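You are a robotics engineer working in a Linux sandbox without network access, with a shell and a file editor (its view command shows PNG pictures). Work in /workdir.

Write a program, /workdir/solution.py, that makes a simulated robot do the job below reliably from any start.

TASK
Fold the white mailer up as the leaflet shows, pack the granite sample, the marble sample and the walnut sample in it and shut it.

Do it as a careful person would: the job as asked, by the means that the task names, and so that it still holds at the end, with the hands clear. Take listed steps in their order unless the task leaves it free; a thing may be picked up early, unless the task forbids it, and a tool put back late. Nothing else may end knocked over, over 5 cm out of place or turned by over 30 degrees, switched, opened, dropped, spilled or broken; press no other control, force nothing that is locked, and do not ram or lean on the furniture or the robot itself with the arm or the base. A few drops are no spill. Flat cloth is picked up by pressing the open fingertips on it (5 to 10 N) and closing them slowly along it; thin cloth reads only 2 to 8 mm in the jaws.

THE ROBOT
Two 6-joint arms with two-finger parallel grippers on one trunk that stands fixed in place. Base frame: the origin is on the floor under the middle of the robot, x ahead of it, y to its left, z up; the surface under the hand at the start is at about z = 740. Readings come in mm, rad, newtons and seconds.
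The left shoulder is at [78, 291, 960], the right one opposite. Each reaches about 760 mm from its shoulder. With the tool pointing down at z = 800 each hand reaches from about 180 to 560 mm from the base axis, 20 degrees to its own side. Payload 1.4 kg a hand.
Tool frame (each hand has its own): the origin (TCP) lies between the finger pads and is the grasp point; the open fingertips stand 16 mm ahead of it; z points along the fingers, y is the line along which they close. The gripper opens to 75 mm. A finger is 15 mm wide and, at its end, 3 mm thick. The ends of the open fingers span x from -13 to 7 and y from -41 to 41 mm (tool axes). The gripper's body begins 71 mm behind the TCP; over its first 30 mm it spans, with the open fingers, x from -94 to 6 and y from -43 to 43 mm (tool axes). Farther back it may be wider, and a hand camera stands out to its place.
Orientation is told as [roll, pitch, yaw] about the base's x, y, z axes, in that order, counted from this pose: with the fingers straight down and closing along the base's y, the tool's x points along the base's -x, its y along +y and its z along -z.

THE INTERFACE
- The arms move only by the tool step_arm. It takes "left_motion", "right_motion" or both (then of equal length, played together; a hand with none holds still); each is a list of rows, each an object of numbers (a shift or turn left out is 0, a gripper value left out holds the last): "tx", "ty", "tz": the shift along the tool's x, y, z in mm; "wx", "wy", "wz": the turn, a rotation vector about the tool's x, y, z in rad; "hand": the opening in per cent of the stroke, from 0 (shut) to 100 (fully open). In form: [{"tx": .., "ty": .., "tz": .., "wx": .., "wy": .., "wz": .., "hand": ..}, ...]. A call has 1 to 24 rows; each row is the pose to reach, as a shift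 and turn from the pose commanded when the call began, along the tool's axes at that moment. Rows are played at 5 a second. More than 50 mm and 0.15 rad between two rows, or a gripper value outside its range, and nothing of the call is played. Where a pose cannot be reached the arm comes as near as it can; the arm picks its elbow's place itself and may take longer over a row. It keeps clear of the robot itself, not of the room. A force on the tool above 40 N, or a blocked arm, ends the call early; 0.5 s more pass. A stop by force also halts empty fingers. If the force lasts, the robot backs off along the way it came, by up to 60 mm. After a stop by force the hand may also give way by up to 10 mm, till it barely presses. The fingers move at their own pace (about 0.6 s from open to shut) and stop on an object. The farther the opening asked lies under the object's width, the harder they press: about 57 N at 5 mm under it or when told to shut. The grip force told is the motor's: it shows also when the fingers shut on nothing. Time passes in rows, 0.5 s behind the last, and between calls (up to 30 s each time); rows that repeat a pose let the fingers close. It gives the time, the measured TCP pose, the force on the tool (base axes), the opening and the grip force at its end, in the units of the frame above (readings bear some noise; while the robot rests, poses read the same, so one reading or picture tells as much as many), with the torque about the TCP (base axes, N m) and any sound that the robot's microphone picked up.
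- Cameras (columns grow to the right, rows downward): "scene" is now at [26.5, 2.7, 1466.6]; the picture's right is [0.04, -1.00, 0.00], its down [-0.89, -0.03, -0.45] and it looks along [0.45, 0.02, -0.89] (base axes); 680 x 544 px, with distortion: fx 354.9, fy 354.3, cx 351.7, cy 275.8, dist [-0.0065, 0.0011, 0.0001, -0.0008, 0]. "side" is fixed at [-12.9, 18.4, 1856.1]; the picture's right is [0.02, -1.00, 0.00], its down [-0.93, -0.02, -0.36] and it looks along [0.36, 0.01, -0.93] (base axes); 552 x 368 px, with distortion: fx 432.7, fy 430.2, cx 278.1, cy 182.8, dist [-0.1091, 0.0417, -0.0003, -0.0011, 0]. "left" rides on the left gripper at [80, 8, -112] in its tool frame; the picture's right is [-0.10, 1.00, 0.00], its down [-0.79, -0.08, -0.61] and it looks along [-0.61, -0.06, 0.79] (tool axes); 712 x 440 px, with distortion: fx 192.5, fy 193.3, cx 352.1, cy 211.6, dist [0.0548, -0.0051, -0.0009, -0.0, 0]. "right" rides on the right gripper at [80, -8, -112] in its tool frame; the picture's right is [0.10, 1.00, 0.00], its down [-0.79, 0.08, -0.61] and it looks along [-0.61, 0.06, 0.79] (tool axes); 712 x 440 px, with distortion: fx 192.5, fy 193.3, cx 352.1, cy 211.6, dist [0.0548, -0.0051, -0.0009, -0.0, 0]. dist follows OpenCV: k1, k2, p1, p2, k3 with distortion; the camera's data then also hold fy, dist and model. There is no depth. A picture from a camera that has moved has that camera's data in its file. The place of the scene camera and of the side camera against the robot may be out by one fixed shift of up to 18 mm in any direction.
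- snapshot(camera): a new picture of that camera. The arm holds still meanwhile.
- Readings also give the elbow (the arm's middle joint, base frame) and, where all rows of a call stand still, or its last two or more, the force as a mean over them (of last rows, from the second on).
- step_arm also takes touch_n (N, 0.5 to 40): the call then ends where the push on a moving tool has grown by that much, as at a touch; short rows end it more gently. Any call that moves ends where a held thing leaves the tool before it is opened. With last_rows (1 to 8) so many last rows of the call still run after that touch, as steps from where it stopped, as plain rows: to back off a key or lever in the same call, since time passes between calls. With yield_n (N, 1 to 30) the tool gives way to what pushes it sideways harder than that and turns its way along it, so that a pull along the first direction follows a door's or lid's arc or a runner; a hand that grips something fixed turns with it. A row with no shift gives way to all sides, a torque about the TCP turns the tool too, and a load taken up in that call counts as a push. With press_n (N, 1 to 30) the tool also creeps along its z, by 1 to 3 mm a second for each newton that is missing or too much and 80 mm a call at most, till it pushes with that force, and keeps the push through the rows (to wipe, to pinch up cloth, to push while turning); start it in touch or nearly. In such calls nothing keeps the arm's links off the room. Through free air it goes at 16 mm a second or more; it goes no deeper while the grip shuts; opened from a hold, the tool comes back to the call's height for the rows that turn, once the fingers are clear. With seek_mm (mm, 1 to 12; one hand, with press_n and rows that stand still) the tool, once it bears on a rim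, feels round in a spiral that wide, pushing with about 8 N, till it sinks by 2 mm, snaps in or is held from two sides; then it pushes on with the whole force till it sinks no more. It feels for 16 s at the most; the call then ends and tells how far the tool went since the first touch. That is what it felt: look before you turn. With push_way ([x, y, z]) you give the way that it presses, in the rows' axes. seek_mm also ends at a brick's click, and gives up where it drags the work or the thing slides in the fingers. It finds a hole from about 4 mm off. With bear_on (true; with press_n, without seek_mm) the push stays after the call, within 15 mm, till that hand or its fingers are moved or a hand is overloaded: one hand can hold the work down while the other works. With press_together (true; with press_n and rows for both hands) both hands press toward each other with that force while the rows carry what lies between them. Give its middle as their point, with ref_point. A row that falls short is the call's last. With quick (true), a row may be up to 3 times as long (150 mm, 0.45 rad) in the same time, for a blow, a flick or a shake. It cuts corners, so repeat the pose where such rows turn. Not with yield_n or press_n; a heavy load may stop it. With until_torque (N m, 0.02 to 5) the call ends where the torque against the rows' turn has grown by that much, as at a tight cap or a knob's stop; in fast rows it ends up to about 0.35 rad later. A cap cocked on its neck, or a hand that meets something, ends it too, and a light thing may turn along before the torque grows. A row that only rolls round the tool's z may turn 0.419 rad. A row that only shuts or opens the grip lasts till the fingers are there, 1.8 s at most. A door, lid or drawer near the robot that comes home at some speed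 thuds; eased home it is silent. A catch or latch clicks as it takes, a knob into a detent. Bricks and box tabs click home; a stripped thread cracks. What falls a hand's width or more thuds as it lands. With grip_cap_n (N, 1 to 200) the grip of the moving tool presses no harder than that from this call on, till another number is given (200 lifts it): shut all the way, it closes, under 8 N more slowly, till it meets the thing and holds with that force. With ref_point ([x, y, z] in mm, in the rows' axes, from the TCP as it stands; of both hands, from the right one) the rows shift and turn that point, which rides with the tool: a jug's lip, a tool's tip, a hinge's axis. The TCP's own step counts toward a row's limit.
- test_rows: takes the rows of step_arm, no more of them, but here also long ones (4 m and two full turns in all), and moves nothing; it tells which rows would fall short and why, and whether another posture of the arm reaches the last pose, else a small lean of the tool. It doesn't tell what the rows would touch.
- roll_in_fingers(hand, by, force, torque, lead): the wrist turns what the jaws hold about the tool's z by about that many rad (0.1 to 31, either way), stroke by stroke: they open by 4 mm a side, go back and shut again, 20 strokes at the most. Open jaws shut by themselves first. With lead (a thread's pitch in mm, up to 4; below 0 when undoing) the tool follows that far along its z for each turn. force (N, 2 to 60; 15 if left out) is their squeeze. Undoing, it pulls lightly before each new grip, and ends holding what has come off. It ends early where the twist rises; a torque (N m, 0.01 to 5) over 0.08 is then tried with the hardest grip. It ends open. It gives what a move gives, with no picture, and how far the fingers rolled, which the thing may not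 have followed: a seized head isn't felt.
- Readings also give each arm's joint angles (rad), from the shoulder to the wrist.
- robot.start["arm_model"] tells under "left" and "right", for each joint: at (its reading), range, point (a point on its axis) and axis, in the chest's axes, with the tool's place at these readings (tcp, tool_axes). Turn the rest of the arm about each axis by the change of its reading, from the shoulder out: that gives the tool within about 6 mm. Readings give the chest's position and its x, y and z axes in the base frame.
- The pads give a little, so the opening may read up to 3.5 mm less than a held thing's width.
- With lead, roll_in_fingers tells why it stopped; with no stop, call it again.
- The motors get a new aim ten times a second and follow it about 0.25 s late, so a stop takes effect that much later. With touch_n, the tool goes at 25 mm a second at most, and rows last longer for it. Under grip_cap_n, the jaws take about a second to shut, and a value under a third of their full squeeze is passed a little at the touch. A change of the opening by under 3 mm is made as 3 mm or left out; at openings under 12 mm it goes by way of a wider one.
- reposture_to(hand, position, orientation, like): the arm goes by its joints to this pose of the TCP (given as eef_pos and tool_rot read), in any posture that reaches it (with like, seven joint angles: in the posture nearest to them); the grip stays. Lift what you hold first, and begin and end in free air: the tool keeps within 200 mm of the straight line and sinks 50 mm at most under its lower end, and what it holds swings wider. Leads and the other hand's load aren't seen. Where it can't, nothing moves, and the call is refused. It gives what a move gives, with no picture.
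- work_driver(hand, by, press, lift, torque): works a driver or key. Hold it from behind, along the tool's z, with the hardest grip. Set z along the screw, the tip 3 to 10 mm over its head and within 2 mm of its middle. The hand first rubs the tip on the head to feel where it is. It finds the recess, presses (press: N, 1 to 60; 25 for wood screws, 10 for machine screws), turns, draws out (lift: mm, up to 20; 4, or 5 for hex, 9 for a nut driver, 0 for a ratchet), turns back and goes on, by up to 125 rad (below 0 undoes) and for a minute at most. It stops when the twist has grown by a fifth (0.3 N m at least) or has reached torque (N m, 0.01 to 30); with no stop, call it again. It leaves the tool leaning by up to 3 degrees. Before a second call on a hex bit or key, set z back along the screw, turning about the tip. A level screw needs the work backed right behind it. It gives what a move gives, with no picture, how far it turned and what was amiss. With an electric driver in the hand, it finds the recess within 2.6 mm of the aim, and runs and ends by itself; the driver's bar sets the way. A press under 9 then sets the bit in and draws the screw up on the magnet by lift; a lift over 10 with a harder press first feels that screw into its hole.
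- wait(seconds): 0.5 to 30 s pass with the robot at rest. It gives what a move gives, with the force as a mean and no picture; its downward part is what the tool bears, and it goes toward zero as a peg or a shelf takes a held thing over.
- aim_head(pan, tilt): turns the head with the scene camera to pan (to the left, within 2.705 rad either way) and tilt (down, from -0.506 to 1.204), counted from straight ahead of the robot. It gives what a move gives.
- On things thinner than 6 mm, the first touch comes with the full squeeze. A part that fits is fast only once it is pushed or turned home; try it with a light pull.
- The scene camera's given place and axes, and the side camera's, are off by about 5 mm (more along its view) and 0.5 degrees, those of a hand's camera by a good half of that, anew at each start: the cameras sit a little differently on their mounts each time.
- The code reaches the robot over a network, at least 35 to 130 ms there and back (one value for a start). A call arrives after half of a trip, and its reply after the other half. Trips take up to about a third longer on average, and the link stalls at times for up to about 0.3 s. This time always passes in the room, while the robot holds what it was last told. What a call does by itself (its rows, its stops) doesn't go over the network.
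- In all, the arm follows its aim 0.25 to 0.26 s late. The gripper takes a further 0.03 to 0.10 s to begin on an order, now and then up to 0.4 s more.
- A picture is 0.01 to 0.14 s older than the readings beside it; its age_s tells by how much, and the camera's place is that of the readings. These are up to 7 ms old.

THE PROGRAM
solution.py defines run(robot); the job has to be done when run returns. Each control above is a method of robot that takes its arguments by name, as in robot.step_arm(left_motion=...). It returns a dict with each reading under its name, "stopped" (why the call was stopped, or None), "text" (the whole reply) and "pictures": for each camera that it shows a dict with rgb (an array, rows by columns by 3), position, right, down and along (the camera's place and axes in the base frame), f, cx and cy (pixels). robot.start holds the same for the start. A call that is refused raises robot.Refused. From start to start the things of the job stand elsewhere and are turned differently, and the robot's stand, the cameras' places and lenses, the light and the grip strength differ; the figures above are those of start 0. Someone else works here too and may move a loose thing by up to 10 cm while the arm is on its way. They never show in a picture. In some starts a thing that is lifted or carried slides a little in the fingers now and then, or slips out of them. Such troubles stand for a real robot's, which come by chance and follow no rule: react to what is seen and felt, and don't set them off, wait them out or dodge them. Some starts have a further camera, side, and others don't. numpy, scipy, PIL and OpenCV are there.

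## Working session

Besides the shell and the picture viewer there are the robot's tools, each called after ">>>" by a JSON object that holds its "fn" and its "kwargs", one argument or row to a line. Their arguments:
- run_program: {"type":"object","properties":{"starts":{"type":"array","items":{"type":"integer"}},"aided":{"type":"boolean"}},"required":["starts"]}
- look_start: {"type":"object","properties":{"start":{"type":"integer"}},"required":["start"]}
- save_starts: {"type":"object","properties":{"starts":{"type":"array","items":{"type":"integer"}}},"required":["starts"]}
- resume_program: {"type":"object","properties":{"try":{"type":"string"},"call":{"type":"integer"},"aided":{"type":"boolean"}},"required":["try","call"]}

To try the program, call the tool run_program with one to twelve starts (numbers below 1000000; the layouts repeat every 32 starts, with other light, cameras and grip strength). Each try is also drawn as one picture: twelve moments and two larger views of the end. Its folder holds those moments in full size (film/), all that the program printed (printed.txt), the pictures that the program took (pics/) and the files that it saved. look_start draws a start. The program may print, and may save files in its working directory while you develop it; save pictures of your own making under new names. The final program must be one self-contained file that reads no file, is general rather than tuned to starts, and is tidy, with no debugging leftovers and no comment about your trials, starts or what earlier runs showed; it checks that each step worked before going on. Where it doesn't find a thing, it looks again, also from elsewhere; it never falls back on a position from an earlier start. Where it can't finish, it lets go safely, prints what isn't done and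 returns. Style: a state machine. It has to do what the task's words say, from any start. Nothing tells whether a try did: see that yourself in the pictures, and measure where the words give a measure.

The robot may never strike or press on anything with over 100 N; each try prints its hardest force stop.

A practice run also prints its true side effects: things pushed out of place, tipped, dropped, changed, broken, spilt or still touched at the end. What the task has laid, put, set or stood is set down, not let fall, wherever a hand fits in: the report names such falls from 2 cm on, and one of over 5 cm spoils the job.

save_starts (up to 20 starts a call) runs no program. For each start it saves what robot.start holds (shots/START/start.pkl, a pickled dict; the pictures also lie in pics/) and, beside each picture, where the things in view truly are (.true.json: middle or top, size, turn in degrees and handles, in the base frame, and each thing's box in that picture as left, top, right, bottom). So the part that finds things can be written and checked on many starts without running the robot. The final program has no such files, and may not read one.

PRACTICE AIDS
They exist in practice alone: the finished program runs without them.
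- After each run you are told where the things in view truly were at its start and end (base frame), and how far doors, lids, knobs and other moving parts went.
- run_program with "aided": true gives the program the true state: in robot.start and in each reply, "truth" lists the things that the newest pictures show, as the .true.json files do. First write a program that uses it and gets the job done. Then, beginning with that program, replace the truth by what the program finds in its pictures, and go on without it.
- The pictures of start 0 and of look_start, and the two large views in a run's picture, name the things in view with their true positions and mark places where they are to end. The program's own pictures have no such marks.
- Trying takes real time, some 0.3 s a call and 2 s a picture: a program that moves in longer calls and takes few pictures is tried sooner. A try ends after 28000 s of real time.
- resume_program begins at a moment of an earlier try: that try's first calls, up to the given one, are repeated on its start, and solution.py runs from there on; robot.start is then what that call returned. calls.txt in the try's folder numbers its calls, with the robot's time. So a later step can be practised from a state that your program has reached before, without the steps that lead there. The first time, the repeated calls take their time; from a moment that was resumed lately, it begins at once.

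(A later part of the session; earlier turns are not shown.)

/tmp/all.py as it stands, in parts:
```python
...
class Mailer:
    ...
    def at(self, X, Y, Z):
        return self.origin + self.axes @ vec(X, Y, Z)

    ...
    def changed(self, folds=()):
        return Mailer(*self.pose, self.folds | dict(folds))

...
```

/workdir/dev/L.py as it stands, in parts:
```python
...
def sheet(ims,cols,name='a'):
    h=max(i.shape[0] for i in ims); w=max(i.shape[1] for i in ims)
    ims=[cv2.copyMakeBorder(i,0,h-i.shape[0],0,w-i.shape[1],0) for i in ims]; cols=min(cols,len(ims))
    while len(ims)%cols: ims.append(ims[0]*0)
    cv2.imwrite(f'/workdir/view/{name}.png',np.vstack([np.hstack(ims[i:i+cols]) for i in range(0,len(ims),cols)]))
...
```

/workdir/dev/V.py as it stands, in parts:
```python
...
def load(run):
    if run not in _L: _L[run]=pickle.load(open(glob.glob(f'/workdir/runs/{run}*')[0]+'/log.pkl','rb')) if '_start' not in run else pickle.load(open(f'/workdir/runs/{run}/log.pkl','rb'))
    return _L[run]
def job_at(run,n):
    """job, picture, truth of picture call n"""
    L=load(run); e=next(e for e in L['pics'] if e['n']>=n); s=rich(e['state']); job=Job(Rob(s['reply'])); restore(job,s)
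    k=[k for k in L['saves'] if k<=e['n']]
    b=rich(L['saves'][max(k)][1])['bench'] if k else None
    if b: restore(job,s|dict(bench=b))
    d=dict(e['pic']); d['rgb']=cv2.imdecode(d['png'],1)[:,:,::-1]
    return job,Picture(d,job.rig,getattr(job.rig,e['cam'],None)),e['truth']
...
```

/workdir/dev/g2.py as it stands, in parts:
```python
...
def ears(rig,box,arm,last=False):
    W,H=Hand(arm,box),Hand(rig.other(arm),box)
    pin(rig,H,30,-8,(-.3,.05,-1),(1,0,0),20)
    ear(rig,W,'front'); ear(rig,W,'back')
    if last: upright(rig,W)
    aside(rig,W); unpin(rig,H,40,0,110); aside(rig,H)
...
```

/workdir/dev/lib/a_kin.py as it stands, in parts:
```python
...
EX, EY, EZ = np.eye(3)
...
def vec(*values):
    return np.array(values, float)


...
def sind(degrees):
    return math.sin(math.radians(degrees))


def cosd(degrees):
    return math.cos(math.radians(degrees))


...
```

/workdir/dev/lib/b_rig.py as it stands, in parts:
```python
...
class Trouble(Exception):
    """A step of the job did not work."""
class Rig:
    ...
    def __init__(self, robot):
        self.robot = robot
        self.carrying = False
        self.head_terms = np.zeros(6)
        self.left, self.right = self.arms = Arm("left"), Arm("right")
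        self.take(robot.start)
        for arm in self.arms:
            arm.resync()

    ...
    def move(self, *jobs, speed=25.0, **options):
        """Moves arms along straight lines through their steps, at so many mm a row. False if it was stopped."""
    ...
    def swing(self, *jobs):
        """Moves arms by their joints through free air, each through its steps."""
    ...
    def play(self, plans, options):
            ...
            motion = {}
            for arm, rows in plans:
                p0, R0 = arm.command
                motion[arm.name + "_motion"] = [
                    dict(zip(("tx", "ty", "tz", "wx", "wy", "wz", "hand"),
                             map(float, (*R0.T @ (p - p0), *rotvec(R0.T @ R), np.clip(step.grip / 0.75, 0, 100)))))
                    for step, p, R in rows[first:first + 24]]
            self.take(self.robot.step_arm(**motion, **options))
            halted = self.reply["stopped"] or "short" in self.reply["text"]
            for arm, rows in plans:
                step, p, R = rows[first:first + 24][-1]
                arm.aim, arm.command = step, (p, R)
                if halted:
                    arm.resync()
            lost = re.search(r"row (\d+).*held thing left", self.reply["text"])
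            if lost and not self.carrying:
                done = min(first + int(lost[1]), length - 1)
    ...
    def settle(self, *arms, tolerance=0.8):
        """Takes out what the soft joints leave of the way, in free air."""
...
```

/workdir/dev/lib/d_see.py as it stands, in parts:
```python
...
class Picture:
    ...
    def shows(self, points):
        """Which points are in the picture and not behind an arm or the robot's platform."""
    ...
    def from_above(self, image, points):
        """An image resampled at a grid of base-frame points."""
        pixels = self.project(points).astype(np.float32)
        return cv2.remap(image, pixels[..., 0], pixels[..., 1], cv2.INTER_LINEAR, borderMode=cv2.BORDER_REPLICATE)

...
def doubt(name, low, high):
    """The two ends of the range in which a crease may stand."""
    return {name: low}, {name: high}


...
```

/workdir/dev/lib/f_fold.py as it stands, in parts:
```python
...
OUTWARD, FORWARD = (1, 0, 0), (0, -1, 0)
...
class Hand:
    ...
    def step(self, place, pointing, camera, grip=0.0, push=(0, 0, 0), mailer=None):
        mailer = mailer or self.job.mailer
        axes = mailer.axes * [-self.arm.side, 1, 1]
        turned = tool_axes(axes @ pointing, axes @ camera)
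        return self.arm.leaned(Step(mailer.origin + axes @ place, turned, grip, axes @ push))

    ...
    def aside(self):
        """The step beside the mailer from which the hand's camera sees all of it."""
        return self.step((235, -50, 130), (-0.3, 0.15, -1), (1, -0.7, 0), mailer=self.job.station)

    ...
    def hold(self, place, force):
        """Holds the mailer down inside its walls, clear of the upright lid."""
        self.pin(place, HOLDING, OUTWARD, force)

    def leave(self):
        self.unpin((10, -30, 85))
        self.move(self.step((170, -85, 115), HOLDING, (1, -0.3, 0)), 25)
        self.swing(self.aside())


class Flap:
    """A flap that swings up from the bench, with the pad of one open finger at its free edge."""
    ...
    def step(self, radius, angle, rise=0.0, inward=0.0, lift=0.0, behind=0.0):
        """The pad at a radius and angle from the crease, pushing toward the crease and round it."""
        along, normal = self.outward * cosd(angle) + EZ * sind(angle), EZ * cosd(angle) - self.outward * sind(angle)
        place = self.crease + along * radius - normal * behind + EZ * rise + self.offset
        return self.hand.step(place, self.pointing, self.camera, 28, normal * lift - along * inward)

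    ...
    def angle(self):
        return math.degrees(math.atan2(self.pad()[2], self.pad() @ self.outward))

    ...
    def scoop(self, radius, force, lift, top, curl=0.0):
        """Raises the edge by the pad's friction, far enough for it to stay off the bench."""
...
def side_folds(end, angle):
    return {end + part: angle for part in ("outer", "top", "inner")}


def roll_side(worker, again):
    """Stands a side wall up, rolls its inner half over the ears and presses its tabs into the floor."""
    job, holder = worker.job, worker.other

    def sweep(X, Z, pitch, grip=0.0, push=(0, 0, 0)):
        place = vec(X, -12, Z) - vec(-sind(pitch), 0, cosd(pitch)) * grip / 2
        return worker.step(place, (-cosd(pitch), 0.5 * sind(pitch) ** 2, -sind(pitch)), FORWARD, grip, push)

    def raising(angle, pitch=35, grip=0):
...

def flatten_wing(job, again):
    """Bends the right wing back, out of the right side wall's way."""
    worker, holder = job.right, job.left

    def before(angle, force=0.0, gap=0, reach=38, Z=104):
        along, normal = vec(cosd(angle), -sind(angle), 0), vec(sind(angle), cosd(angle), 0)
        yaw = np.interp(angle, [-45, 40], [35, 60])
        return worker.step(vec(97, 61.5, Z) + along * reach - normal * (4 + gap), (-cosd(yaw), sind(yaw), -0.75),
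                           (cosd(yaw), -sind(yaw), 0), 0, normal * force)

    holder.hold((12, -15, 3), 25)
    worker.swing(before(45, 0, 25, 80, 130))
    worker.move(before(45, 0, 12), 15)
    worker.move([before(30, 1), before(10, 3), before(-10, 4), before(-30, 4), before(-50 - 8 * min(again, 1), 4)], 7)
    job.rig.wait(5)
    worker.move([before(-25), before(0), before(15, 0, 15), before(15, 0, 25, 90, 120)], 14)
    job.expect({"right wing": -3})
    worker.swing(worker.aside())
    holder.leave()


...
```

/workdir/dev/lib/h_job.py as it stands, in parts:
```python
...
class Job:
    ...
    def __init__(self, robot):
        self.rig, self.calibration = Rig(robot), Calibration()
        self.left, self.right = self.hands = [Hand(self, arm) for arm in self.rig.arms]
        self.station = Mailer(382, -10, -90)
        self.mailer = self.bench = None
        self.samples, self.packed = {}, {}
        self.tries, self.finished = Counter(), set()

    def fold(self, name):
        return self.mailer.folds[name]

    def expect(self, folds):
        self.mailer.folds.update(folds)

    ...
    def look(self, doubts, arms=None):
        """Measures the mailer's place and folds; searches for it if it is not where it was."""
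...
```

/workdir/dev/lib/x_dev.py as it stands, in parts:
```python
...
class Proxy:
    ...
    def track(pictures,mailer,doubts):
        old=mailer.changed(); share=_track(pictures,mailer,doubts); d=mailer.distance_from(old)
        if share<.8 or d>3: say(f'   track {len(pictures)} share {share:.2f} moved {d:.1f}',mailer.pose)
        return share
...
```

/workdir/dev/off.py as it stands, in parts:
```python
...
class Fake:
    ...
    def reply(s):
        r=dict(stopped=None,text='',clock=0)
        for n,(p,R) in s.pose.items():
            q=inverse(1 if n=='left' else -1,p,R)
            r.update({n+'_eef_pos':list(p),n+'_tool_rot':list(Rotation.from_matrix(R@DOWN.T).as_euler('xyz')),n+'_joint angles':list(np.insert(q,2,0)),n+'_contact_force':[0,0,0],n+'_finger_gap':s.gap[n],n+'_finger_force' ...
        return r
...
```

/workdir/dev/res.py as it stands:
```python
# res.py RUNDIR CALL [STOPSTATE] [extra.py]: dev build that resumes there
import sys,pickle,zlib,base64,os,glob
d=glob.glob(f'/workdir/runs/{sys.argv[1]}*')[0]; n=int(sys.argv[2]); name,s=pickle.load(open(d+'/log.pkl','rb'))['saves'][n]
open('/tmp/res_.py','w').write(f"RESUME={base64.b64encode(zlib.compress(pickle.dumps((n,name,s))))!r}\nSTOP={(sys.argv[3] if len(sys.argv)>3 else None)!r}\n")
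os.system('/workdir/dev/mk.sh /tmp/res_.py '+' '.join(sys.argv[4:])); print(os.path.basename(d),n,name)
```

```bash
cd /workdir; cat runs/053_start0/log.txt | cut -c1-220; cat dev/L.py
```

```text
[307] >>> left side  t=0 real=745
[329]       roll_side:1317 [227.2 -13.5   5.5] [ 2  2 -1] g0 li=-1 lt=20 front=91 back=92 lo=0 lfe=93 [378.0, -18.0, -91.0]
[332]       roll_side:1318 [110.5 -12.  102.6] [ 3 -4  1] g75 li=7 lt=39 front=91 lo=90 lfe=93 lbe=90 back=87 [378.0, -18.0, -91.0]
[335]       roll_side:1320 [ 96.3 -13.1  47.3] [ 3 -4  4] g72 lt=99 li=18 lfe=92 lo=90 lbe=90 front=91 back=87 [378.0, -18.0, -91.0]
[338]       roll_side:1322 [95.9 -9.9 25.9] [-2  0  4] g29 li=56 lfe=92 lo=90 lt=99 lbe=90 front=91 back=87 [378.0, -18.0, -91.0]
[341]       roll_side:1323 [91.8 -8.8 11.1] [-1  2  1] g34 li=57 lo=90 lfe=92 lt=99 lbe=90 front=91 back=87 [378.0, -18.0, -91.0]
[344]       settle:359 [91.3 -9.4 11. ] [-2  5 -1] g34 li=57 lfe=92 lo=90 lt=99 lbe=90 front=91 back=87 [378.0, -18.0, -91.0]
[347]       settle:359 [91.2 -9.9 10.7] [-1  5 -1] g34 li=57 lfe=91 lo=90 lt=99 lbe=90 front=91 back=87 [378.0, -18.0, -91.0]
[350]       settle:359 [ 91.5 -10.6  10.3] [-1  4  0] g34 li=58 lfe=91 lo=90 lt=99 lbe=90 front=91 back=87 [378.0, -18.0, -91.0]
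[353]       roll_side:1325 [104.2 -12.   11.6] [ 0  1 -2] g9 lfe=90 lo=90 li=110 lt=70 lbe=90 front=91 back=87 [378.0, -18.0, -91.0]
[356]       roll_side:1327 [106.1 -18.3  87. ] [ 1  0 -2] g36 lt=69 li=109 front=91 lfe=90 lo=90 lbe=90 back=87 [378.0, -18.0, -91.0]
[359]       roll_side:1328 [105.9 -18.4  75.7] [0 0 2] g0 lt=69 li=109 lfe=90 lo=90 front=91 lbe=90 back=87 [378.0, -18.0, -91.0]
[362]       settle:359 [104.3 -12.5  76.5] [ 3 -4  1] g0 lt=69 li=109 lo=90 lfe=90 front=91 lbe=90 back=87 [378.0, -18.0, -91.0]
[365]       settle:359 [105.4 -11.7  77.2] [ 0  0 -1] g0 lt=69 li=109 lo=90 lfe=90 front=91 lbe=90 back=87 [378.0, -18.0, -91.0]
[368]       roll_side:1330 [104.7 -12.3  98.7] [ 0  0 -2] g0 lt=69 front=91 li=109 lo=90 lfe=90 lbe=90 back=87 [378.0, -18.0, -91.0]
[371]       roll_side:1333 [238.3 -56.7 130.5] [0 3 0] g0 front=91 back=87 li=109 lfe=90 [378.0, -18.0, -91.0]
[374]       unpin:1011 [238.4 -56.8 130.4] [-1  2  0] g0 front=91 back=87 lt=69 [379.0, -17.0, -91.0]
[377]       leave:1019 [238.4 -56.8 130.4] [-1  1  0] g0 lt=69 lfe=90 lo=90 li=109 [379.0, -17.0, -91.0]
[380]       leave:1020 [238.4 -56.8 130.4] [0 0 0] g0 lt=69 lfe=90 lo=90 li=109 [379.0, -17.0, -91.0]
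[383]    = [383.7 -17.9 -91.2]/[379. -17. -91.] front=90 back=87 lt=83/69 li=90/109 rfe=95/92 rw=35/34 
[383] END STOP
[383] STOPPED at flatten wing t=662 real=898
# load the library for offline work
import glob,pickle,time,json,sys
for f in sorted(glob.glob('/workdir/dev/lib/[a-w]_*.py')): exec(compile(open(f).read(),f,'exec'))
np.set_printoptions(precision=2,suppress=True,linewidth=170)
class Rob:
    def __init__(s,st): s.start=st
def pic_of(rig,e):
    d=dict(e['pic']); d['rgb']=cv2.imdecode(d['png'],1)[:,:,::-1]; rig.take(e['read'])
    return Picture(d,rig,getattr(rig,e['cam'],None))
def draw(p,m,sc=2,reach=1.5):
    im=cv2.resize(p.rgb[:,:,::-1],None,fx=sc,fy=sc,interpolation=cv2.INTER_CUBIC); e=Edges(p,m); o,f=e.measure(reach)
    for uv,ok,r in zip(e.pixels,f,e.ridge): cv2.circle(im,tuple(((uv+.5)*sc-.5).round().astype(int).tolist()),1,((255,120,0) if r else (0,200,0)) if ok else (0,0,255),-1)
    return im
def sheet(ims,cols,name='a'):
    h=max(i.shape[0] for i in ims); w=max(i.shape[1] for i in ims)
    ims=[cv2.copyMakeBorder(i,0,h-i.shape[0],0,w-i.shape[1],0) for i in ims]; cols=min(cols,len(ims))
    while len(ims)%cols: ims.append(ims[0]*0)
    cv2.imwrite(f'/workdir/view/{name}.png',np.vstack([np.hstack(ims[i:i+cols]) for i in range(0,len(ims),cols)]))
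def start(s): return pickle.load(open(f'/workdir/shots/{s}/start.pkl','rb'))
def start_truth(s):
    T=json.load(open(glob.glob(f'/workdir/shots/{s}/pics/*scene.true.json')[0])); T=T if isinstance(T,list) else T.get('things',T)
    return {t['name']:t for t in T}
TN={'front wall':'front','back wall':'back','lid':'lid','tuck flap':'tuck'}
for e in('left ','right '): TN.update({e+'front ear':e+'front ear',e+'back ear':e+'back ear',e+'outer wall':e+'outer',e+'wall top':e+'top',e+'inner wall':e+'inner',e+'lid wing':e+'wing'})
def short(n): return ''.join(w[0] for w in n.split()) if ' ' in n else n
```

```bash
cd /workdir/dev; cat > /tmp/a.py <<'E'
exec(open('/workdir/dev/V.py').read())
L=load('052_start0')
best=[]
for e in L['pics']:
    if e['cam']!='scene' and e['n']<110:
        job,p,T=job_at('052_start0',e['n'])
        if job.mailer is None: continue
        for sx in(-1,1):
            c=job.mailer.at(102*sx,0,3)
            if p.shows(np.array([job.mailer.at(102*sx,y,3) for y in(-45,0,45)])).all(): best.append((np.linalg.norm(c-p.place),e['n'],sx))
best.sort(); print(best[:6])
ims=[]
for d,n,sx in best[:2]:
    job,p,T=job_at('052_start0',n); m=job.mailer.changed()
    track([p],m,[])
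    for X0,X1 in((85,120),(225,260)):
        X=np.arange(X0,X1,1/6)*sx; Y=np.arange(-65,65,1/6)
        g=np.array([[m.at(x,y,3) for x in X] for y in Y]); im=p.from_above(p.rgb[:,:,::-1].copy(),g)
        for x in range(X0,X1,5): cv2.line(im,(int((x-X0)*6),0),(int((x-X0)*6),12),(0,0,255)); cv2.putText(im,str(x),(int((x-X0)*6),24),0,.3,(0,0,255))
        ims.append(im)
sheet(ims,4)
E
python3 /tmp/a.py; grep -n "" ../runs/049_start0/printed.txt | cut -c1-200 | head -40
```

```text
[(np.float64(174.97684547872785), 23, 1), (np.float64(183.94126538745593), 95, -1), (np.float64(186.02586153484498), 93, 1), (np.float64(188.0907938840422), 10, 1), (np.float64(192.11745546818824), 76, -1), (np.float64(192.1193902360626), 74, 1)]
1:[2] free gap 35.6 [107.2  -5.9  89.6] F[-0.3  0.4 -2.8] | 383.0 -22.0 741.0 -90.0  | lt=78 rfe=94 li=101 lo=90 front=91 rbe=89 lfe=90 back=84
2:[3] free gap 35.6 [107.2  -5.9  89.6] F[-0.3  0.4 -2.8] | 383.0 -22.0 741.0 -90.0  | lt=78 rfe=94 li=101 lo=90 front=91 rbe=89 lfe=90 back=84
3:   [8] ['heard: click, click']
4:[9] press 3 gap 0.0 [105.7  -5.9  67.6] F[-0.2  1.4  6.3] | 383.0 -22.0 741.0 -90.0  | lt=80 rfe=94 li=99 lo=90 lfe=90 rbe=89 front=91 back=87
5:[11] press 8 gap 0.0 [106.1  -6.   67. ] F[-1.3  2.9 10.5] | 383.0 -22.0 741.0 -90.0  | lt=80 rfe=94 li=99 lo=90 lfe=90 rbe=89 front=91 back=87
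6:[13] press 15 gap 0.0 [106.2  -6.5  65.7] F[-0.   1.3 17.4] | 383.0 -22.0 741.0 -90.0  | lt=86 rfe=94 li=93 lo=90 lfe=90 rbe=89 front=91 back=87
7:[15] press 25 gap 0.0 [106.8  -9.   62.7] F[ 0.4  0.2 26. ] | 383.0 -22.0 741.0 -90.0  | lt=92 rfe=94 li=88 lo=90 lfe=90 rbe=89 front=91 back=87
8:[17] off gap 0.0 [105.3  -5.1  99.6] F[ 0.1 -0.2 -1.9] | 383.0 -22.0 741.0 -90.0  | rfe=94 lt=91 rbe=89 front=91 li=88 lo=90 lfe=90 back=88
9:[19] aside gap 0.0 [190.6  -1.1 119.3] F[ 0.3 -0.4 -0.3] | 383.0 -22.0 741.0 -90.0  | rfe=94 rbe=89 front=91 back=88 lt=91 lo=90 li=88 lfe=90
```

View /workdir/view/a.png

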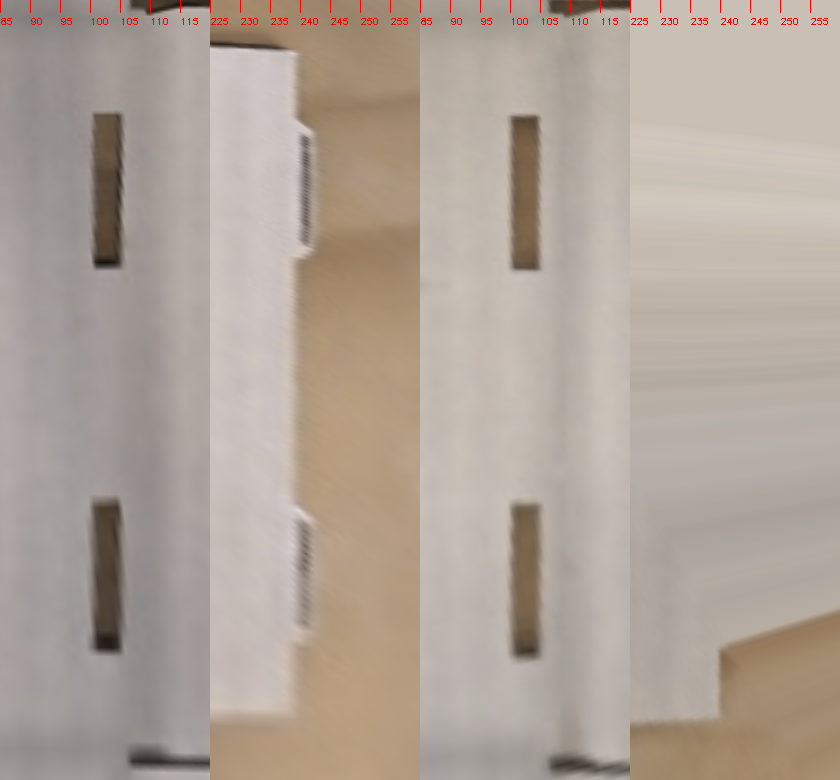

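```bash
cd /workdir; awk -F'[][]' '$2>=307' runs/052_start0/log.txt | cut -c1-200 | head -40; echo; cat runs/052_start4/log.txt | cut -c1-170 | grep -v "track " | head -90
```

```text
[307]    = [382.7 -17.3 -91.5]/[378. -18. -91.] front=92/83 back=92/70 lfe=94/93 lbe=86/83 rfe=95/92 rw=34/34 
[307] >>> left side  t=582 real=699
[349]    = [383.8 -18.5 -91.6]/[378. -18. -91.] front=91/91 back=87/92 lbe=90/83 lt=83/69 li=90/109 rfe=94/92 rw=34/34 
[349] >>> flatten wing  t=661 real=800
[368]    track 3 share 0.71 moved 0.8 [384.1 -17.9 -91.4]
[368]    = [384.1 -17.9 -91.4]/[379. -18. -91.] front=91/91 back=88/87 lo=88/51 lt=83/48 li=90/58 rfe=94/92 rw=-26/-4 
[368] >>> right side  t=699 real=843
[370]    track 1 share 0.80 moved 0.9 [384.4 -18.1 -91.1]
[374]    track 2 share 0.76 moved 0.5 [384.5 -18.1 -91.4]
[386]    track 2 share 0.65 moved 1.2 [385.4 -18.6 -91.5]
[386]    track 2 share 0.56 moved 9.9 [393.1 -17.8 -94.3]
[386]    track 2 share 0.63 moved 4.9 [385.5 -18.9 -91.5]
[386]    track 2 share 0.63 moved 14.2 [385.3 -18.7 -91.5]
[409]    track 3 share 0.72 moved 5.2 [382.5 -16.4 -92.2]
[409]    = [382.5 -16.4 -92.2]/[377. -20. -93.] front=90/91 back=90/74 lbe=90/83 lo=88/51 lt=83/48 li=90/58 rw=-23/-4 ro=49/51 rt=46/29 ri=54/67 
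[409] >>> right side 1 t=779 real=941
[411]    track 1 share 0.81 moved 3.9 [382.3 -20.  -92.5]
[416]    track 2 share 0.78 moved 1.8 [382.9 -15.6 -92.7]
[439]    track 3 share 0.63 moved 4.5 [383.3 -20.1 -92.7]
[439]    track 3 share 0.33 moved 1.3 [414.4 -44.5 -92.5]
[439]    track 3 share 0.56 moved 12.3 [383.9 -10.  -92.7]
[439]    track 3 share 0.33 moved 9.9 [414.  -43.4 -92.4]
[439]    = [383.3 -20.1 -92.7]/[378. -20. -93.] front=91/91 back=89/83 lbe=90/83 lo=90/50 lt=83/48 li=90/58 rw=-20/-4 ro=10/16 rt=18/29 ri=18/74 
[439] >>> right side 2 t=834 real=1013
[441]    track 1 share 0.65 moved 2.5 [384.  -18.3 -92.4]
[446]    track 2 share 0.77 moved 2.5 [383.6 -18.4 -93.2]
[464]    track 3 share 0.67 moved 3.4 [384.  -21.3 -92.9]
[464]    track 3 share 0.67 moved 22.0 [384.  -20.6 -92.8]
[464]    track 3 share 0.33 moved 6.7 [415.6 -44.2 -92.5]
[464]    track 3 share 0.53 moved 11.8 [382.6 -41.5 -92.8]
[464]    = [384.  -21.3 -92.9]/[379. -21. -93.] front=91/92 back=89/87 lbe=90/84 lo=92/50 lt=83/48 li=90/58 rbe=94/91 rw=-16/-4 ro=9/16 rt=18/28 ri=19/73 
[464] >>> place mailer 1 t=892 real=1083
[466]    track 1 share 0.74 moved 1.7 [385.1 -20.3 -92.8]
[481]    track 3 share 0.73 moved 7.6 [385.1  -7.7 -91.7]
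[481]    = [385.1  -7.7 -91.7]/[380.  -7. -92.] front=91/92 back=90/87 lbe=90/84 lo=91/41 lt=82/56 li=90/65 rw=-9/-4 ro=9/14 rt=18/29 ri=18/90 
[481] >>> right side 3 t=917 real=1107
[487]    track 2 share 0.78 moved 1.1 [385.6  -7.8 -92. ]
[510]    track 3 share 0.77 moved 1.6 [386.   -6.8 -91.7]
[510]    = [386.   -6.8 -91.7]/[380.  -7. -92.] front=90/91 back=89/88 lbe=90/84 lo=92/41 lt=81/56 li=90/65 rw=-5/-4 ro=12/12 rt=15/25 ri=15/83 
[510] >>> right side 4 t=971 real=1163

[0] >>> survey  t=0 real=0
[6]    = [ 391.6 -106.   -75.1]/[405. -99. -75.] 
[6] >>> calibrate  t=6 real=13
[31]    = [ 408.7 -100.1  -75.3]/[405. -99. -75.] 
[31] >>> find samples  t=42 real=44
[39]    = [ 408.4 -100.2  -75.3]/[405. -99. -75.]  gra=[292. 267.  44.]/[289. 268. 749.  42.] mar=[261. 404.  56.]/[259. 404. 749.  56.] wal=[ 201. -193.   96.]/[ 197. -1
[39] >>> clear bench  t=52 real=58
[41]    locate granite [292. 271.  44.] 0.80 [289. 268. 749.  42.]
[48]    locate granite [342. 312.  52.] 0.80 [339. 310. 749.  49.]
[52]    = [ 408.2 -100.4  -75.3]/[405. -99. -75.]  gra=[342. 312.  52.]/[339. 310. 749.  49.] mar=[261. 404.  56.]/[259. 404. 749.  56.] wal=[ 201. -193.   96.]/[ 197. -1
[52] >>> place mailer  t=66 real=72
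[63]    = [385.3 -54.1 -85.6]/[382. -52. -86.] 
[63] >>> place mailer 1 t=83 real=93
[74]    = [382.5 -44.9 -88.2]/[380. -43. -88.] 
[74] >>> refine calibration  t=97 real=106
[111]    = [381.9 -44.7 -88.3]/[380. -43. -88.] 
[111] >>> front wall  t=144 real=150
[154]    = [383.9 -44.6 -87.5]/[382. -43. -88.] front=93/94 lfe=-39/-40 rfe=-39/-40 
[154] >>> lift lid  t=226 real=257
[198]    = [384.6 -44.8 -87.2]/[382. -44. -87.] front=93/94 back=40/-0 lfe=-39/-40 rfe=-39/-40 rw=28/32 
[198] >>> back wall  t=320 real=373
[222]    = [384.2 -46.5 -87.3]/[382. -45. -87.] front=88/94 back=93/-0 lfe=-39/-40 lbe=-23/-23 rfe=-39/-40 rbe=-22/0 rw=27/28 
[222] >>> left ears  t=381 real=459
[252]    = [387.5 -49.5 -89.4]/[385. -47. -89.] front=82/89 back=86/91 lfe=94/92 lbe=88/84 rfe=-38/-40 rbe=-22/-23 rw=28/28 
[252] >>> right ears  t=462 real=567
[283]    = [388.  -48.8 -89.5]/[386. -47. -89.] front=81/82 back=69/86 lbe=89/84 rw=34/35 
[283] >>> square walls  t=544 real=676
[306]    = [388.8 -48.4 -89.2]/[387. -47. -89.] front=92/81 back=91/71 lbe=90/84 rfe=96/93 rbe=95/90 rw=35/35 
[306] >>> left side  t=597 real=734
[337]    ! step_arm ['heard: click, click']
[349]    = [390.2 -48.7 -89.3]/[387. -47. -89.] front=90/91 back=89/91 lbe=90/84 lw=4/1 lt=86/92 rfe=97/93 rbe=95/90 rw=35/35 
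[349] >>> flatten wing  t=679 real=841
[368]    = [390.5 -48.2 -89.2]/[387. -47. -89.] front=90/90 back=88/88 lw=3/1 lt=85/92 rfe=97/93 rbe=95/90 rw=-9/-8 
[368] >>> right side  t=717 real=883
[397]    ! step_arm ['heard: click, click']
[409]    = [391.2 -48.6 -89.1]/[388. -47. -89.] front=89/90 back=90/88 lw=3/1 lt=84/92 rw=-8/-8 rt=80/85 ri=87/94 
[409] >>> pack granite  t=795 real=988
[411]    locate granite [340. 310.  48.] 0.76 [339. 310. 749.  49.]
[428]    locate granite [396.5  14.4 128. ] 0.55 [393.   2. 752.   1.]
[433]    = [391.7 -49.7 -89.1]/[388. -47. -89.] front=89/90 back=89/89 lw=4/1 lt=83/92 rw=-7/-8 rt=80/85 ri=87/94  gra=in[-63.   6.]/[393.   2. 752.   1.] mar=[261. 404. 
[433] >>> pack marble  t=828 real=1023
[435]    locate marble [259. 406.  64.] 0.64 [259. 404. 749.  56.]
[444]    locate marble [346. 404.  52.] 0.65 [344. 401. 749.  48.]
[448]    = [391.4 -50.  -89. ]/[388. -47. -89.] front=89/90 back=89/89 lw=3/1 lt=81/92 rw=-7/-8 rt=79/85 ri=87/94  gra=in[-63.   6.]/[393.   2. 752.   1.] mar=[346. 404. 
[448] >>> pack marble 1 t=848 real=1042
[450]    locate marble [346. 402.  48.] 0.62 [344. 401. 749.  48.]
[466]    locate marble [411.4 -49.9 112. ] 0.46 [395. -49. 752.   1.]
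[471]    = [391.6 -47.9 -89.2]/[388. -47. -89.] front=89/90 back=89/89 lw=3/1 lt=81/92 rw=-7/-8 rt=77/85 ri=87/94  gra=in[-63.   6.]/[393.   3. 752.   1.] mar=in[ 0. 20.]
[471] >>> pack walnut  t=881 real=1076
[473]    locate walnut [ 215. -197.   80.] 0.43 [ 197. -192.  749.   93.]
[475]    locate walnut [ 203. -197.  104.] 0.42 [ 197. -192.  749.   93.]
[477]    locate walnut [ 209. -195.  112.] 0.41 [ 197. -192.  749.   93.]
[477]    TROUBLE <run_path>.Trouble: the walnut sample is not where it was ['pack_sample 1678', 'draw_sample 1656', 'approach 1639']
[493]    = [391.2 -49.  -89.2]/[388. -47. -89.] front=89/90 back=88/89 lw=3/1 lt=81/92 rw=-7/-8 rt=76/85 ri=87/94  gra=in[-63.   6.]/[393.   3. 752.   1.] mar=in[ 0. 20.]
[493] >>> find samples 1 t=902 real=1092
[501]    = [391.1 -48.9 -89.1]/[388. -47. -89.] front=89/90 back=88/89 lw=3/1 lt=80/92 rw=-7/-8 rt=75/85 ri=87/94  gra=in[-63.   6.]/[393.   3. 752.   1.] mar=in[ 0. 20.]
[501] >>> right side 1 t=905 real=1099
[505]    ! step_arm ['stopped in row 1 (left hand): the force on the tool passed its limit at 49 N (the readings are from after the stop); the commanded pose is now the m
[505]    TROUBLE <run_path>.Trouble: a move ended early: stopped in row 1 (left hand): the force on the tool passed its limit at 49 N (the readings are from after the sto
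[521]    = [391.8 -48.5 -89.1]/[388. -47. -89.] front=89/90 back=88/89 lw=3/1 lt=81/92 rw=-7/-8 rt=81/85 ri=87/94 
[521] >>> pack walnut 1 t=929 real=1120
[523]    locate walnut [ 209. -197.  116.] 0.34 [ 197. -192.  749.   93.]
[523]    TROUBLE <run_path>.Trouble: the walnut sample is not where it was ['pack_sample 1678', 'draw_sample 1656', 'approach 1639']
[539]    = [391.2 -49.  -89.1]/[388. -47. -89.] front=89/90 back=88/89 lw=3/1 lt=80/92 rw=-7/-8 rt=79/85 ri=87/94  gra=in[-63.   6.]/[394.   3. 752.   1.] mar=in[ 0. 20.]
[539] >>> find samples 2 t=948 real=1134
[547]    = [391.5 -48.7 -89.2]/[388. -47. -89.] front=89/90 back=88/89 lw=3/1 lt=80/92 rw=-7/-8 rt=77/85 ri=87/94  gra=in[-63.   6.]/[394.   3. 752.   1.] mar=in[ 0. 20.]
[547] >>> pack walnut 2 t=956 real=1143
[549]    locate walnut [ 210. -196.  112.] 0.38 [ 197. -192.  749.   93.]
[551]    locate walnut [ 204. -198.  104.] 0.40 [ 197. -192.  749.   93.]
[553]    locate walnut [ 206. -196.  108.] 0.41 [ 197. -192.  749.   93.]
[560]    locate walnut [ 342. -384.   56.] 0.61 [ 341. -378.  749.   56.]
[564]    = [391.1 -47.6 -89.1]/[388. -47. -89.] front=89/90 back=88/89 lw=4/1 lt=80/92 rw=-7/-8 rt=76/85 ri=87/94  gra=in[-63.   6.]/[394.   3. 752.   1.] mar=in[ 0. 20.]
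[564] >>> pack walnut 3 t=978 real=1163
[566]    locate walnut [ 342. -384.   56.] 0.73 [ 341. -378.  749.   56.]
[580]    locate walnut [409.9 -94.6 112. ] 0.47 [396. -97. 752.   1.]
[585]    = [391.6 -48.4 -89.7]/[388. -47. -89.] front=93/90 back=88/89 lw=5/1 lt=81/92 rw=-8/-8 rt=75/85 ri=87/94  gra=in[-63.   6.]/[394.   3. 752.   1.] mar=in[ 0. 20.]
[585] >>> right side 2 t=1008 real=1196
[592]    ! step_arm ['stopped in row 3 (left hand): the force on the tool passed its limit at 48 N (the readings are from after the stop); the commanded pose is now the m
[592]    TROUBLE <run_path>.Trouble: a move ended early: stopped in row 3 (left hand): the force on the tool passed its limit at 48 N (the readings are from after the sto
[608]    = [399.5 -51.8 -90.1]/[395. -51. -89.] front=93/90 back=88/89 lw=4/1 lt=81/92 rw=-8/-8 rt=87/85 ri=90/94 
[608] >>> place mailer 2 t=1034 real=1222
[623]    = [393.5 -45.  -89.7]/[390. -44. -89.] front=93/90 back=89/89 lw=5/1 lt=81/92 rw=-9/-8 rt=85/85 ri=90/94 
[623] >>> tuck flap  t=1050 real=1243
[643]    = [392.6 -45.  -89.4]/[390. -44. -89.] front=93/90 back=91/89 lid=-6/-1 tuck=64/0 lw=4/1 lt=81/92 rw=-8/-8 rt=83/85 ri=90/94 
[643] >>> left wing  t=1093 real=1305
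[664]    = [393.9 -46.2 -89.7]/[390. -44. -89.] front=93/90 back=89/90 lid=-9/-6 tuck=64/63 lw=96/96 lt=82/92 rw=-7/-8 rt=80/85 ri=89/94 
[664] >>> right wing  t=1141 real=1371
[684]    = [393.6 -46.1 -89.7]/[390. -44. -89.] front=94/90 back=90/89 lid=-9/-9 tuck=65/63 lw=96/96 lt=82/92 rw=99/93 rt=76/85 ri=89/94 
[684] >>> shut lid  t=1188 real=1441
[708]    = [393.8 -48.5 -89.3]/[390. -44. -89.] front=96/90 back=93/91 lid=85/91 tuck=89/62 lw=91/96 lt=82/94 li=91/86 rw=91/93 rt=76/85 ri=89/94 
```

```bash
cd /workdir/dev; python3 - <<'E'
import re
p='lib/b_rig.py'; s=open(p).read()
s=s.replace("""        self.carrying = False
        self.head_terms""","""        self.carrying, self.clicks = False, 0
        self.head_terms""")
s=s.replace("""            halted = self.reply["stopped"] or""","""            self.clicks += "".join(re.findall("heard:.*", self.reply["text"])).count("click")
            halted = self.reply["stopped"] or""")
open(p,'w').write(s)
p='lib/f_fold.py'; s=open(p).read()
a=s.index('def roll_side'); b=s.index('def flatten_wing')
new='''def side_step(hand, X, Z, pitch, grip=0.0, push=(0, 0, 0)):
    """The upper fingertip at a place by the side wall, with the fingers pointing in and down by the pitch."""
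    place = vec(X, -12, Z) - vec(-sind(pitch), 0, cosd(pitch)) * grip / 2
    return hand.step(place, (-cosd(pitch), 0.5 * sind(pitch) ** 2, -sind(pitch)), FORWARD, grip, push)


def rolling(hand, angle, pitch, grip, force):
    """The upper fingertip on the side wall's inner half, which has come over by that angle."""
    top = min(angle - 10, 88)
    return side_step(hand, 108.3 - 6.7 * sind(top) - 47 * sind(angle) + 3 * cosd(angle),
                     64.5 + 6.7 * cosd(top) + 47 * cosd(angle) + 3 * sind(angle), pitch, grip,
                     -force * vec(cosd(angle), 0, sind(angle)))


def raise_flat_side(worker):
    """Lifts a side wall's strip by its far end and sweeps it up and over the ears."""
    job = worker.job

    def raising(angle, pitch=35, grip=0):
        return side_step(worker, 108.3 + 108 * cosd(angle) + 2 * sind(angle), 1.5 + 108 * sind(angle) - 2 * cosd(angle),
                         pitch, grip, 1.5 * vec(-sind(angle), 0, cosd(angle)))

    for force in (5, 6.5):
        if job.fold(worker.end + "top") < 9:
            Flap(worker, (108.3, -10), (1, 0), FORWARD).scoop(133, force, 1.2, 38, 15)
            job.look([doubt(worker.end + "top", 0, 45)], [worker.arm])
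    if job.fold(worker.end + "top") < 7:
        raise Trouble("the side wall slipped off the finger")
    worker.swing(side_step(worker, 265, 60, 35))
    worker.move([side_step(worker, X, 6, 35) for X in (255, 226)], 10)
    worker.move([raising(10), raising(20), raising(35), raising(50, 38, 20), raising(65, 48, 50), raising(80, 60, 75),
                 raising(95, 72, 75), raising(108, 84, 75)], 9)
    worker.move([rolling(worker, 55, 88, 75, 3)] + [rolling(worker, angle, 90, 75, 3) for angle in (70, 85, 100)]
                + [rolling(worker, 115, 90, 72, 2.5)], 6)


def raise_curled_side(worker):
    """Stands up a side wall that has sprung back: the lower finger pushes it, the upper one reaches over it."""
    def pushing(X, Z, pitch=45, grip=75, force=0.0):
        return side_step(worker, X - grip * sind(pitch), Z + grip * cosd(pitch), pitch, grip, (-force, 0, 0))

    worker.swing(pushing(215, 60))
    worker.move([pushing(195, 22), pushing(150, 22)], 12)
    worker.move([pushing(128, 36, force=2), pushing(113, 50, force=3), pushing(112, 52, 70, 70, 2),
                 rolling(worker, 115, 90, 56, 2.5)], 6)


def lock_side(worker):
    """Pinches the double wall, draws its inner half down till the tabs click into the floor, and presses them home."""
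    def upright(X, Z, grip, force=0.0):
        return worker.step((X, -12, Z), (0, 0.5, -1), FORWARD, grip, -force * EZ)

    rig, before = worker.rig, worker.rig.clicks
    worker.move([upright(109.8 - grip / 2, Z, grip) for Z, grip in ((22, 34), (12, 36), (10, 36))], 4)
    worker.settle()
    for squeeze in (6, 10, 4):
        worker.move([upright(109.8 - grip / 2, Z, grip) for Z, grip in ((10.5, 28), (11, 20), (12, 14))]
                    + [upright(105.3, 13, 5)] * 2, 4, grip_cap_n=30)
        worker.move([upright(105.3, 13, 5)] * 2 + [upright(105.3, 9, 5, 2 * squeeze)] * 2, 2, grip_cap_n=squeeze)
        worker.move([upright(105.3, 9, grip) for grip in (5, 12, 15, 20)], 4)
        if rig.clicks > before + 1:
            break
    worker.move([upright(105.3, Z, 36) for Z in (30, 90)] + [upright(105, Z, 0) for Z in (90, 77)], 12, grip_cap_n=200)
    worker.settle()
    worker.move([upright(104.5, Z, 0, force) for Z, force in ((68, 3), (67, 22), (67, 22), (68, 0), (100, 0))], 4)
    return rig.clicks - before


def roll_side(worker, again):
    """Stands a side wall up, rolls its inner half over the ears and locks it."""
    job, holder, end = worker.job, worker.other, worker.end
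    holder.hold((50, -15, 3), 22)
    if job.fold(end + "top") + job.fold(end + "inner") < 60:
        raise_flat_side(worker)
    else:
        raise_curled_side(worker)
    worker.move([rolling(worker, 125, 90, 56, 2), rolling(worker, 140, 90, 42, 1), rolling(worker, 155, 90, 31, 0)], 5)
    job.clicks[end] += lock_side(worker)
    job.expect(side_folds(end, 90) | {end + "front ear": 90, end + "back ear": 90, "front": 90, "back": 90})
    worker.swing(worker.aside())
    holder.leave()


'''
open(p,'w').write(s[:a]+new+s[b:])
p='lib/h_job.py'; s=open(p).read()
s=s.replace("self.tries, self.finished = Counter(), set()","self.tries, self.clicks, self.finished = Counter(), Counter(), set()")
open(p,'w').write(s)
E
cat > /tmp/e.py <<'E'
PEEK=(325,['scene','right'],'left','lo lt li back')
E
python3 res.py 052_start0 307 "flatten wing" /tmp/e.py
```

```text
052_start0 307 left side
```

>>> {"fn": "resume_program", "kwargs": {
  "try": "052_start0",
  "call": 307,
  "aided": true
}}

```text
start 0: the program ran to its end; ended at 674 s after 94 calls; force stops 0; side effects: none; picture: runs/054_start0/film.png
truly, at the start (base frame, mm): white mailer middle [340.0, -38.0, 741.0], turned -83.0 degrees; granite sample middle [283.0, 331.0, 749.0], turned -8.0 degrees; white mailer inside top [344.0, -37.0, 743.0], turned -83.0 degrees; marble sample middle [475.0, 270.0, 749.0], turned -80.0 degrees; walnut sample middle [514.0, -388.0, 749.0], turned 160.0 degrees; white mailer right front ear middle [266.0, -180.0, 741.0], turned to -0.0 degrees (shut 90.0, open 0.0); white mailer right outer wall middle [358.0, -176.0, 741.0], turned to 0.0 degrees (shut 90.0, open 0.0); white mailer right wall top middle [362.0, -211.0, 741.0], turned to 0.0 degrees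 (shut 90.0, open 0.0); white mailer front wall middle [248.0, -49.0, 741.0], turned to 0.0 degrees (shut 90.0, open 0.0); white mailer left inner wall middle [313.0, 170.0, 741.0], turned to 0.0 degrees (shut 90.0, open 0.0); white mailer right inner wall middle [366.0, -245.0, 741.0], turned to 0.0 degrees (shut 90.0, open 0.0); white mailer left wall top middle [318.0, 136.0, 741.0], turned to 0.0 degrees (shut 90.0, open 0.0); white mailer left outer wall middle [322.0, 101.0, 741.0], turned to 0.0 degrees (shut 90.0, open 0.0); white mailer right back ear middle [448.0, -157.0, 741.0], turned to 0.0 degrees (shut 90.0, open 0.0); white mailer left front ear middle [232.0, 82.0, 741.0], turned to -0.0 degrees (shut 90.0, open 0.0); white mailer back wall middle [432.0, -26.0, 741.0], turned to -0.0 degrees (shut 90.0, open 0.0)
truly, at the end (base frame, mm): white mailer middle [379.0, -17.0, 741.0], turned -91.0 degrees; granite sample middle [283.0, 331.0, 749.0], turned -8.0 degrees; white mailer inside top [383.0, -17.0, 743.0], turned -91.0 degrees; marble sample middle [471.0, 338.0, 749.0], turned -70.0 degrees; walnut sample middle [514.0, -388.0, 749.0], turned 160.0 degrees; white mailer right inner wall middle [375.0, -226.0, 742.0], turned to -0.0 degrees (shut 90.0, open 0.0); white mailer right lid wing middle [428.0, -135.0, 866.0], turned to 34.2 degrees (shut 90.0, open 0.0); white mailer right wall top middle [375.0, -192.0, 742.0], turned to -0.0 degrees (shut 90.0, open 0.0); white mailer left wall top middle [381.0, 88.0, 804.0], turned to 92.6 degrees (shut 90.0, open 0.0); white mailer right front ear middle [343.0, -120.0, 771.0], turned to 92.5 degrees (shut 90.0, open 0.0); white mailer left lid wing middle [445.0, 102.0, 865.0], turned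 to 1.4 degrees (shut 90.0, open 0.0); white mailer right outer wall middle [376.0, -157.0, 742.0], turned to 0.0 degrees (shut 90.0, open 0.0); white mailer left front ear middle [347.0, 89.0, 771.0], turned to 89.5 degrees (shut 90.0, open 0.0); white mailer left outer wall middle [381.0, 91.0, 773.0], turned to 89.6 degrees (shut 90.0, open 0.0); white mailer left inner wall middle [381.0, 84.0, 773.0], turned to 86.8 degrees (shut 90.0, open 0.0); white mailer right back ear middle [412.0, -122.0, 773.0], turned to 91.1 degrees (shut 90.0, open 0.0)
truly, parts that move: white mailer right front ear turns from 90 (shut) to 0 (open) degrees: -0 at the start, -0 to 92.5 on the way, 92.5 at the end; white mailer right outer wall turns from 90 (shut) to 0 (open) degrees: 0 at the start, 0 to 0 on the way, 0 at the end; white mailer right wall top turns from 90 (shut) to 0 (open) degrees: 0 at the start, 0 to 0 on the way, -0 at the end; white mailer front wall turns from 90 (shut) to 0 (open) degrees: 0 at the start, 0 to 92.2 on the way, 90.6 at the end; white mailer left inner wall turns from 90 (shut) to 0 (open) degrees: 0 at the start, 0 to 106.7 on the way, 86.8 at the end; white mailer right inner wall turns from 90 (shut) to 0 (open) degrees: 0 at the start, 0 to 0 on the way, -0 at the end; white mailer left wall top turns from 90 (shut) to 0 (open) degrees: 0 at the start, 0 to 99 on the way, 92.6 at the end; white mailer left outer wall turns from 90 (shut) to 0 (open) degrees: 0 at the start, 0 to 90.4 on the way, 89.6 at the end
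end flatten wing {}
```

```bash
cd /workdir; cat runs/054_start0/log.txt | cut -c1-200
```

```text
[307] >>> left side  t=0 real=0
[327]       scoop:1064 [234.9 -11.1  99.9] [-1  1 -3] g28 back=92 li=1 lt=28 lo=-0 [378.0, -18.0, -91.0]
[332]       raise_flat_side:1317 [264.6 -12.4  61.1] [0 0 2] g0 li=1 back=92 lt=28 lo=-0 [378.0, -18.0, -91.0]
[335]       raise_flat_side:1318 [226.4 -14.3   6. ] [ 0  2 -2] g0 li=1 lt=28 back=92 lo=-0 [378.0, -18.0, -91.0]
[338]       raise_flat_side:1319 [109.7 -12.  103.1] [ 4 -4  0] g75 li=9 lt=54 lo=80 back=87 [378.0, -18.0, -91.0]
[341]       raise_flat_side:1321 [ 94.4 -12.4  49. ] [0 0 4] g72 li=33 lt=85 lo=85 back=87 [378.0, -18.0, -91.0]
[344]       roll_side:1365 [ 96.4 -10.1  26.1] [-2  0  3] g29 li=56 lo=90 lt=99 back=87 [378.0, -18.0, -91.0]
[347]       lock_side:1342 [92.  -9.7 11.7] [0 0 4] g35 li=56 lo=90 lt=99 back=87 [378.0, -18.0, -91.0]
[350]       settle:360 [ 91.5 -10.   10.7] [1 0 3] g35 li=56 lo=90 lt=99 back=87 [378.0, -18.0, -91.0]
[353]       settle:360 [ 91.3 -10.3  10.7] [0 3 1] g35 li=56 lo=90 lt=99 back=87 [378.0, -18.0, -91.0]
[356]       settle:360 [ 91.5 -11.    9.4] [-1  5 -2] g35 li=56 lo=90 lt=99 back=87 [378.0, -18.0, -91.0]
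[359]       lock_side:1345 [104.7 -12.3  11.1] [-4  6 -2] g9 lo=90 li=107 lt=74 back=87 [378.0, -18.0, -91.0]
[362]       lock_side:1347 [106.  -13.7   8.4] [ 1 -1 19] g9 lo=90 li=106 lt=74 back=87 [378.0, -18.0, -91.0]
[365]       lock_side:1348 [106.9 -17.1   7.3] [-2  2 -1] g20 lo=90 li=101 lt=79 back=87 [378.0, -18.0, -91.0]
[366]    ! step_arm ['heard: click, click']
[368]       lock_side:1345 [106.2 -17.2   9.5] [-3  4  0] g9 lo=90 li=99 lt=81 back=88 [378.0, -18.0, -91.0]
[371]       lock_side:1347 [108.5 -22.5   5. ] [ 1 -1 25] g9 lo=90 li=99 lt=81 back=88 [378.0, -18.0, -91.0]
[374]       lock_side:1348 [105.6 -16.5   7.6] [ 1 -2  1] g20 lo=90 li=98 lt=81 back=88 [378.0, -18.0, -91.0]
[377]       lock_side:1351 [105.6 -18.1  75.7] [ 1 -2  2] g0 lt=81 li=98 lo=90 back=88 [378.0, -18.0, -91.0]
[380]       settle:360 [104.6 -13.   76.2] [ 2 -3  0] g0 lt=81 li=98 lo=90 back=88 [378.0, -18.0, -91.0]
[383]       settle:360 [105.2 -11.4  77. ] [ 2 -2  0] g0 lt=81 li=98 lo=90 back=88 [378.0, -18.0, -91.0]
[386]       lock_side:1353 [104.  -11.6  98.4] [ 0  0 -2] g0 lt=93 li=87 lo=90 back=88 [378.0, -18.0, -91.0]
[389]       roll_side:1368 [239.  -56.7 130.1] [-1  4  1] g0 back=88 li=87 [378.0, -18.0, -91.0]
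[392]       unpin:1012 [239.1 -56.8 130. ] [-1  2 -1] g0 back=88 lt=93 [379.0, -17.0, -91.0]
[395]       leave:1020 [239.1 -56.8 130. ] [-1  2  0] g0 lt=93 lo=90 li=87 [379.0, -17.0, -91.0]
[398]       leave:1021 [239.1 -56.9 130. ] [0 1 0] g0 lt=93 lo=90 li=87 [379.0, -17.0, -91.0]
[401]    = [384.1 -17.6 -91.4]/[379. -17. -91.] front=90 back=88 lt=82/93 rfe=95/92 rw=34/34 
[401] END STOP
[401] STOPPED at flatten wing t=673 real=187
```

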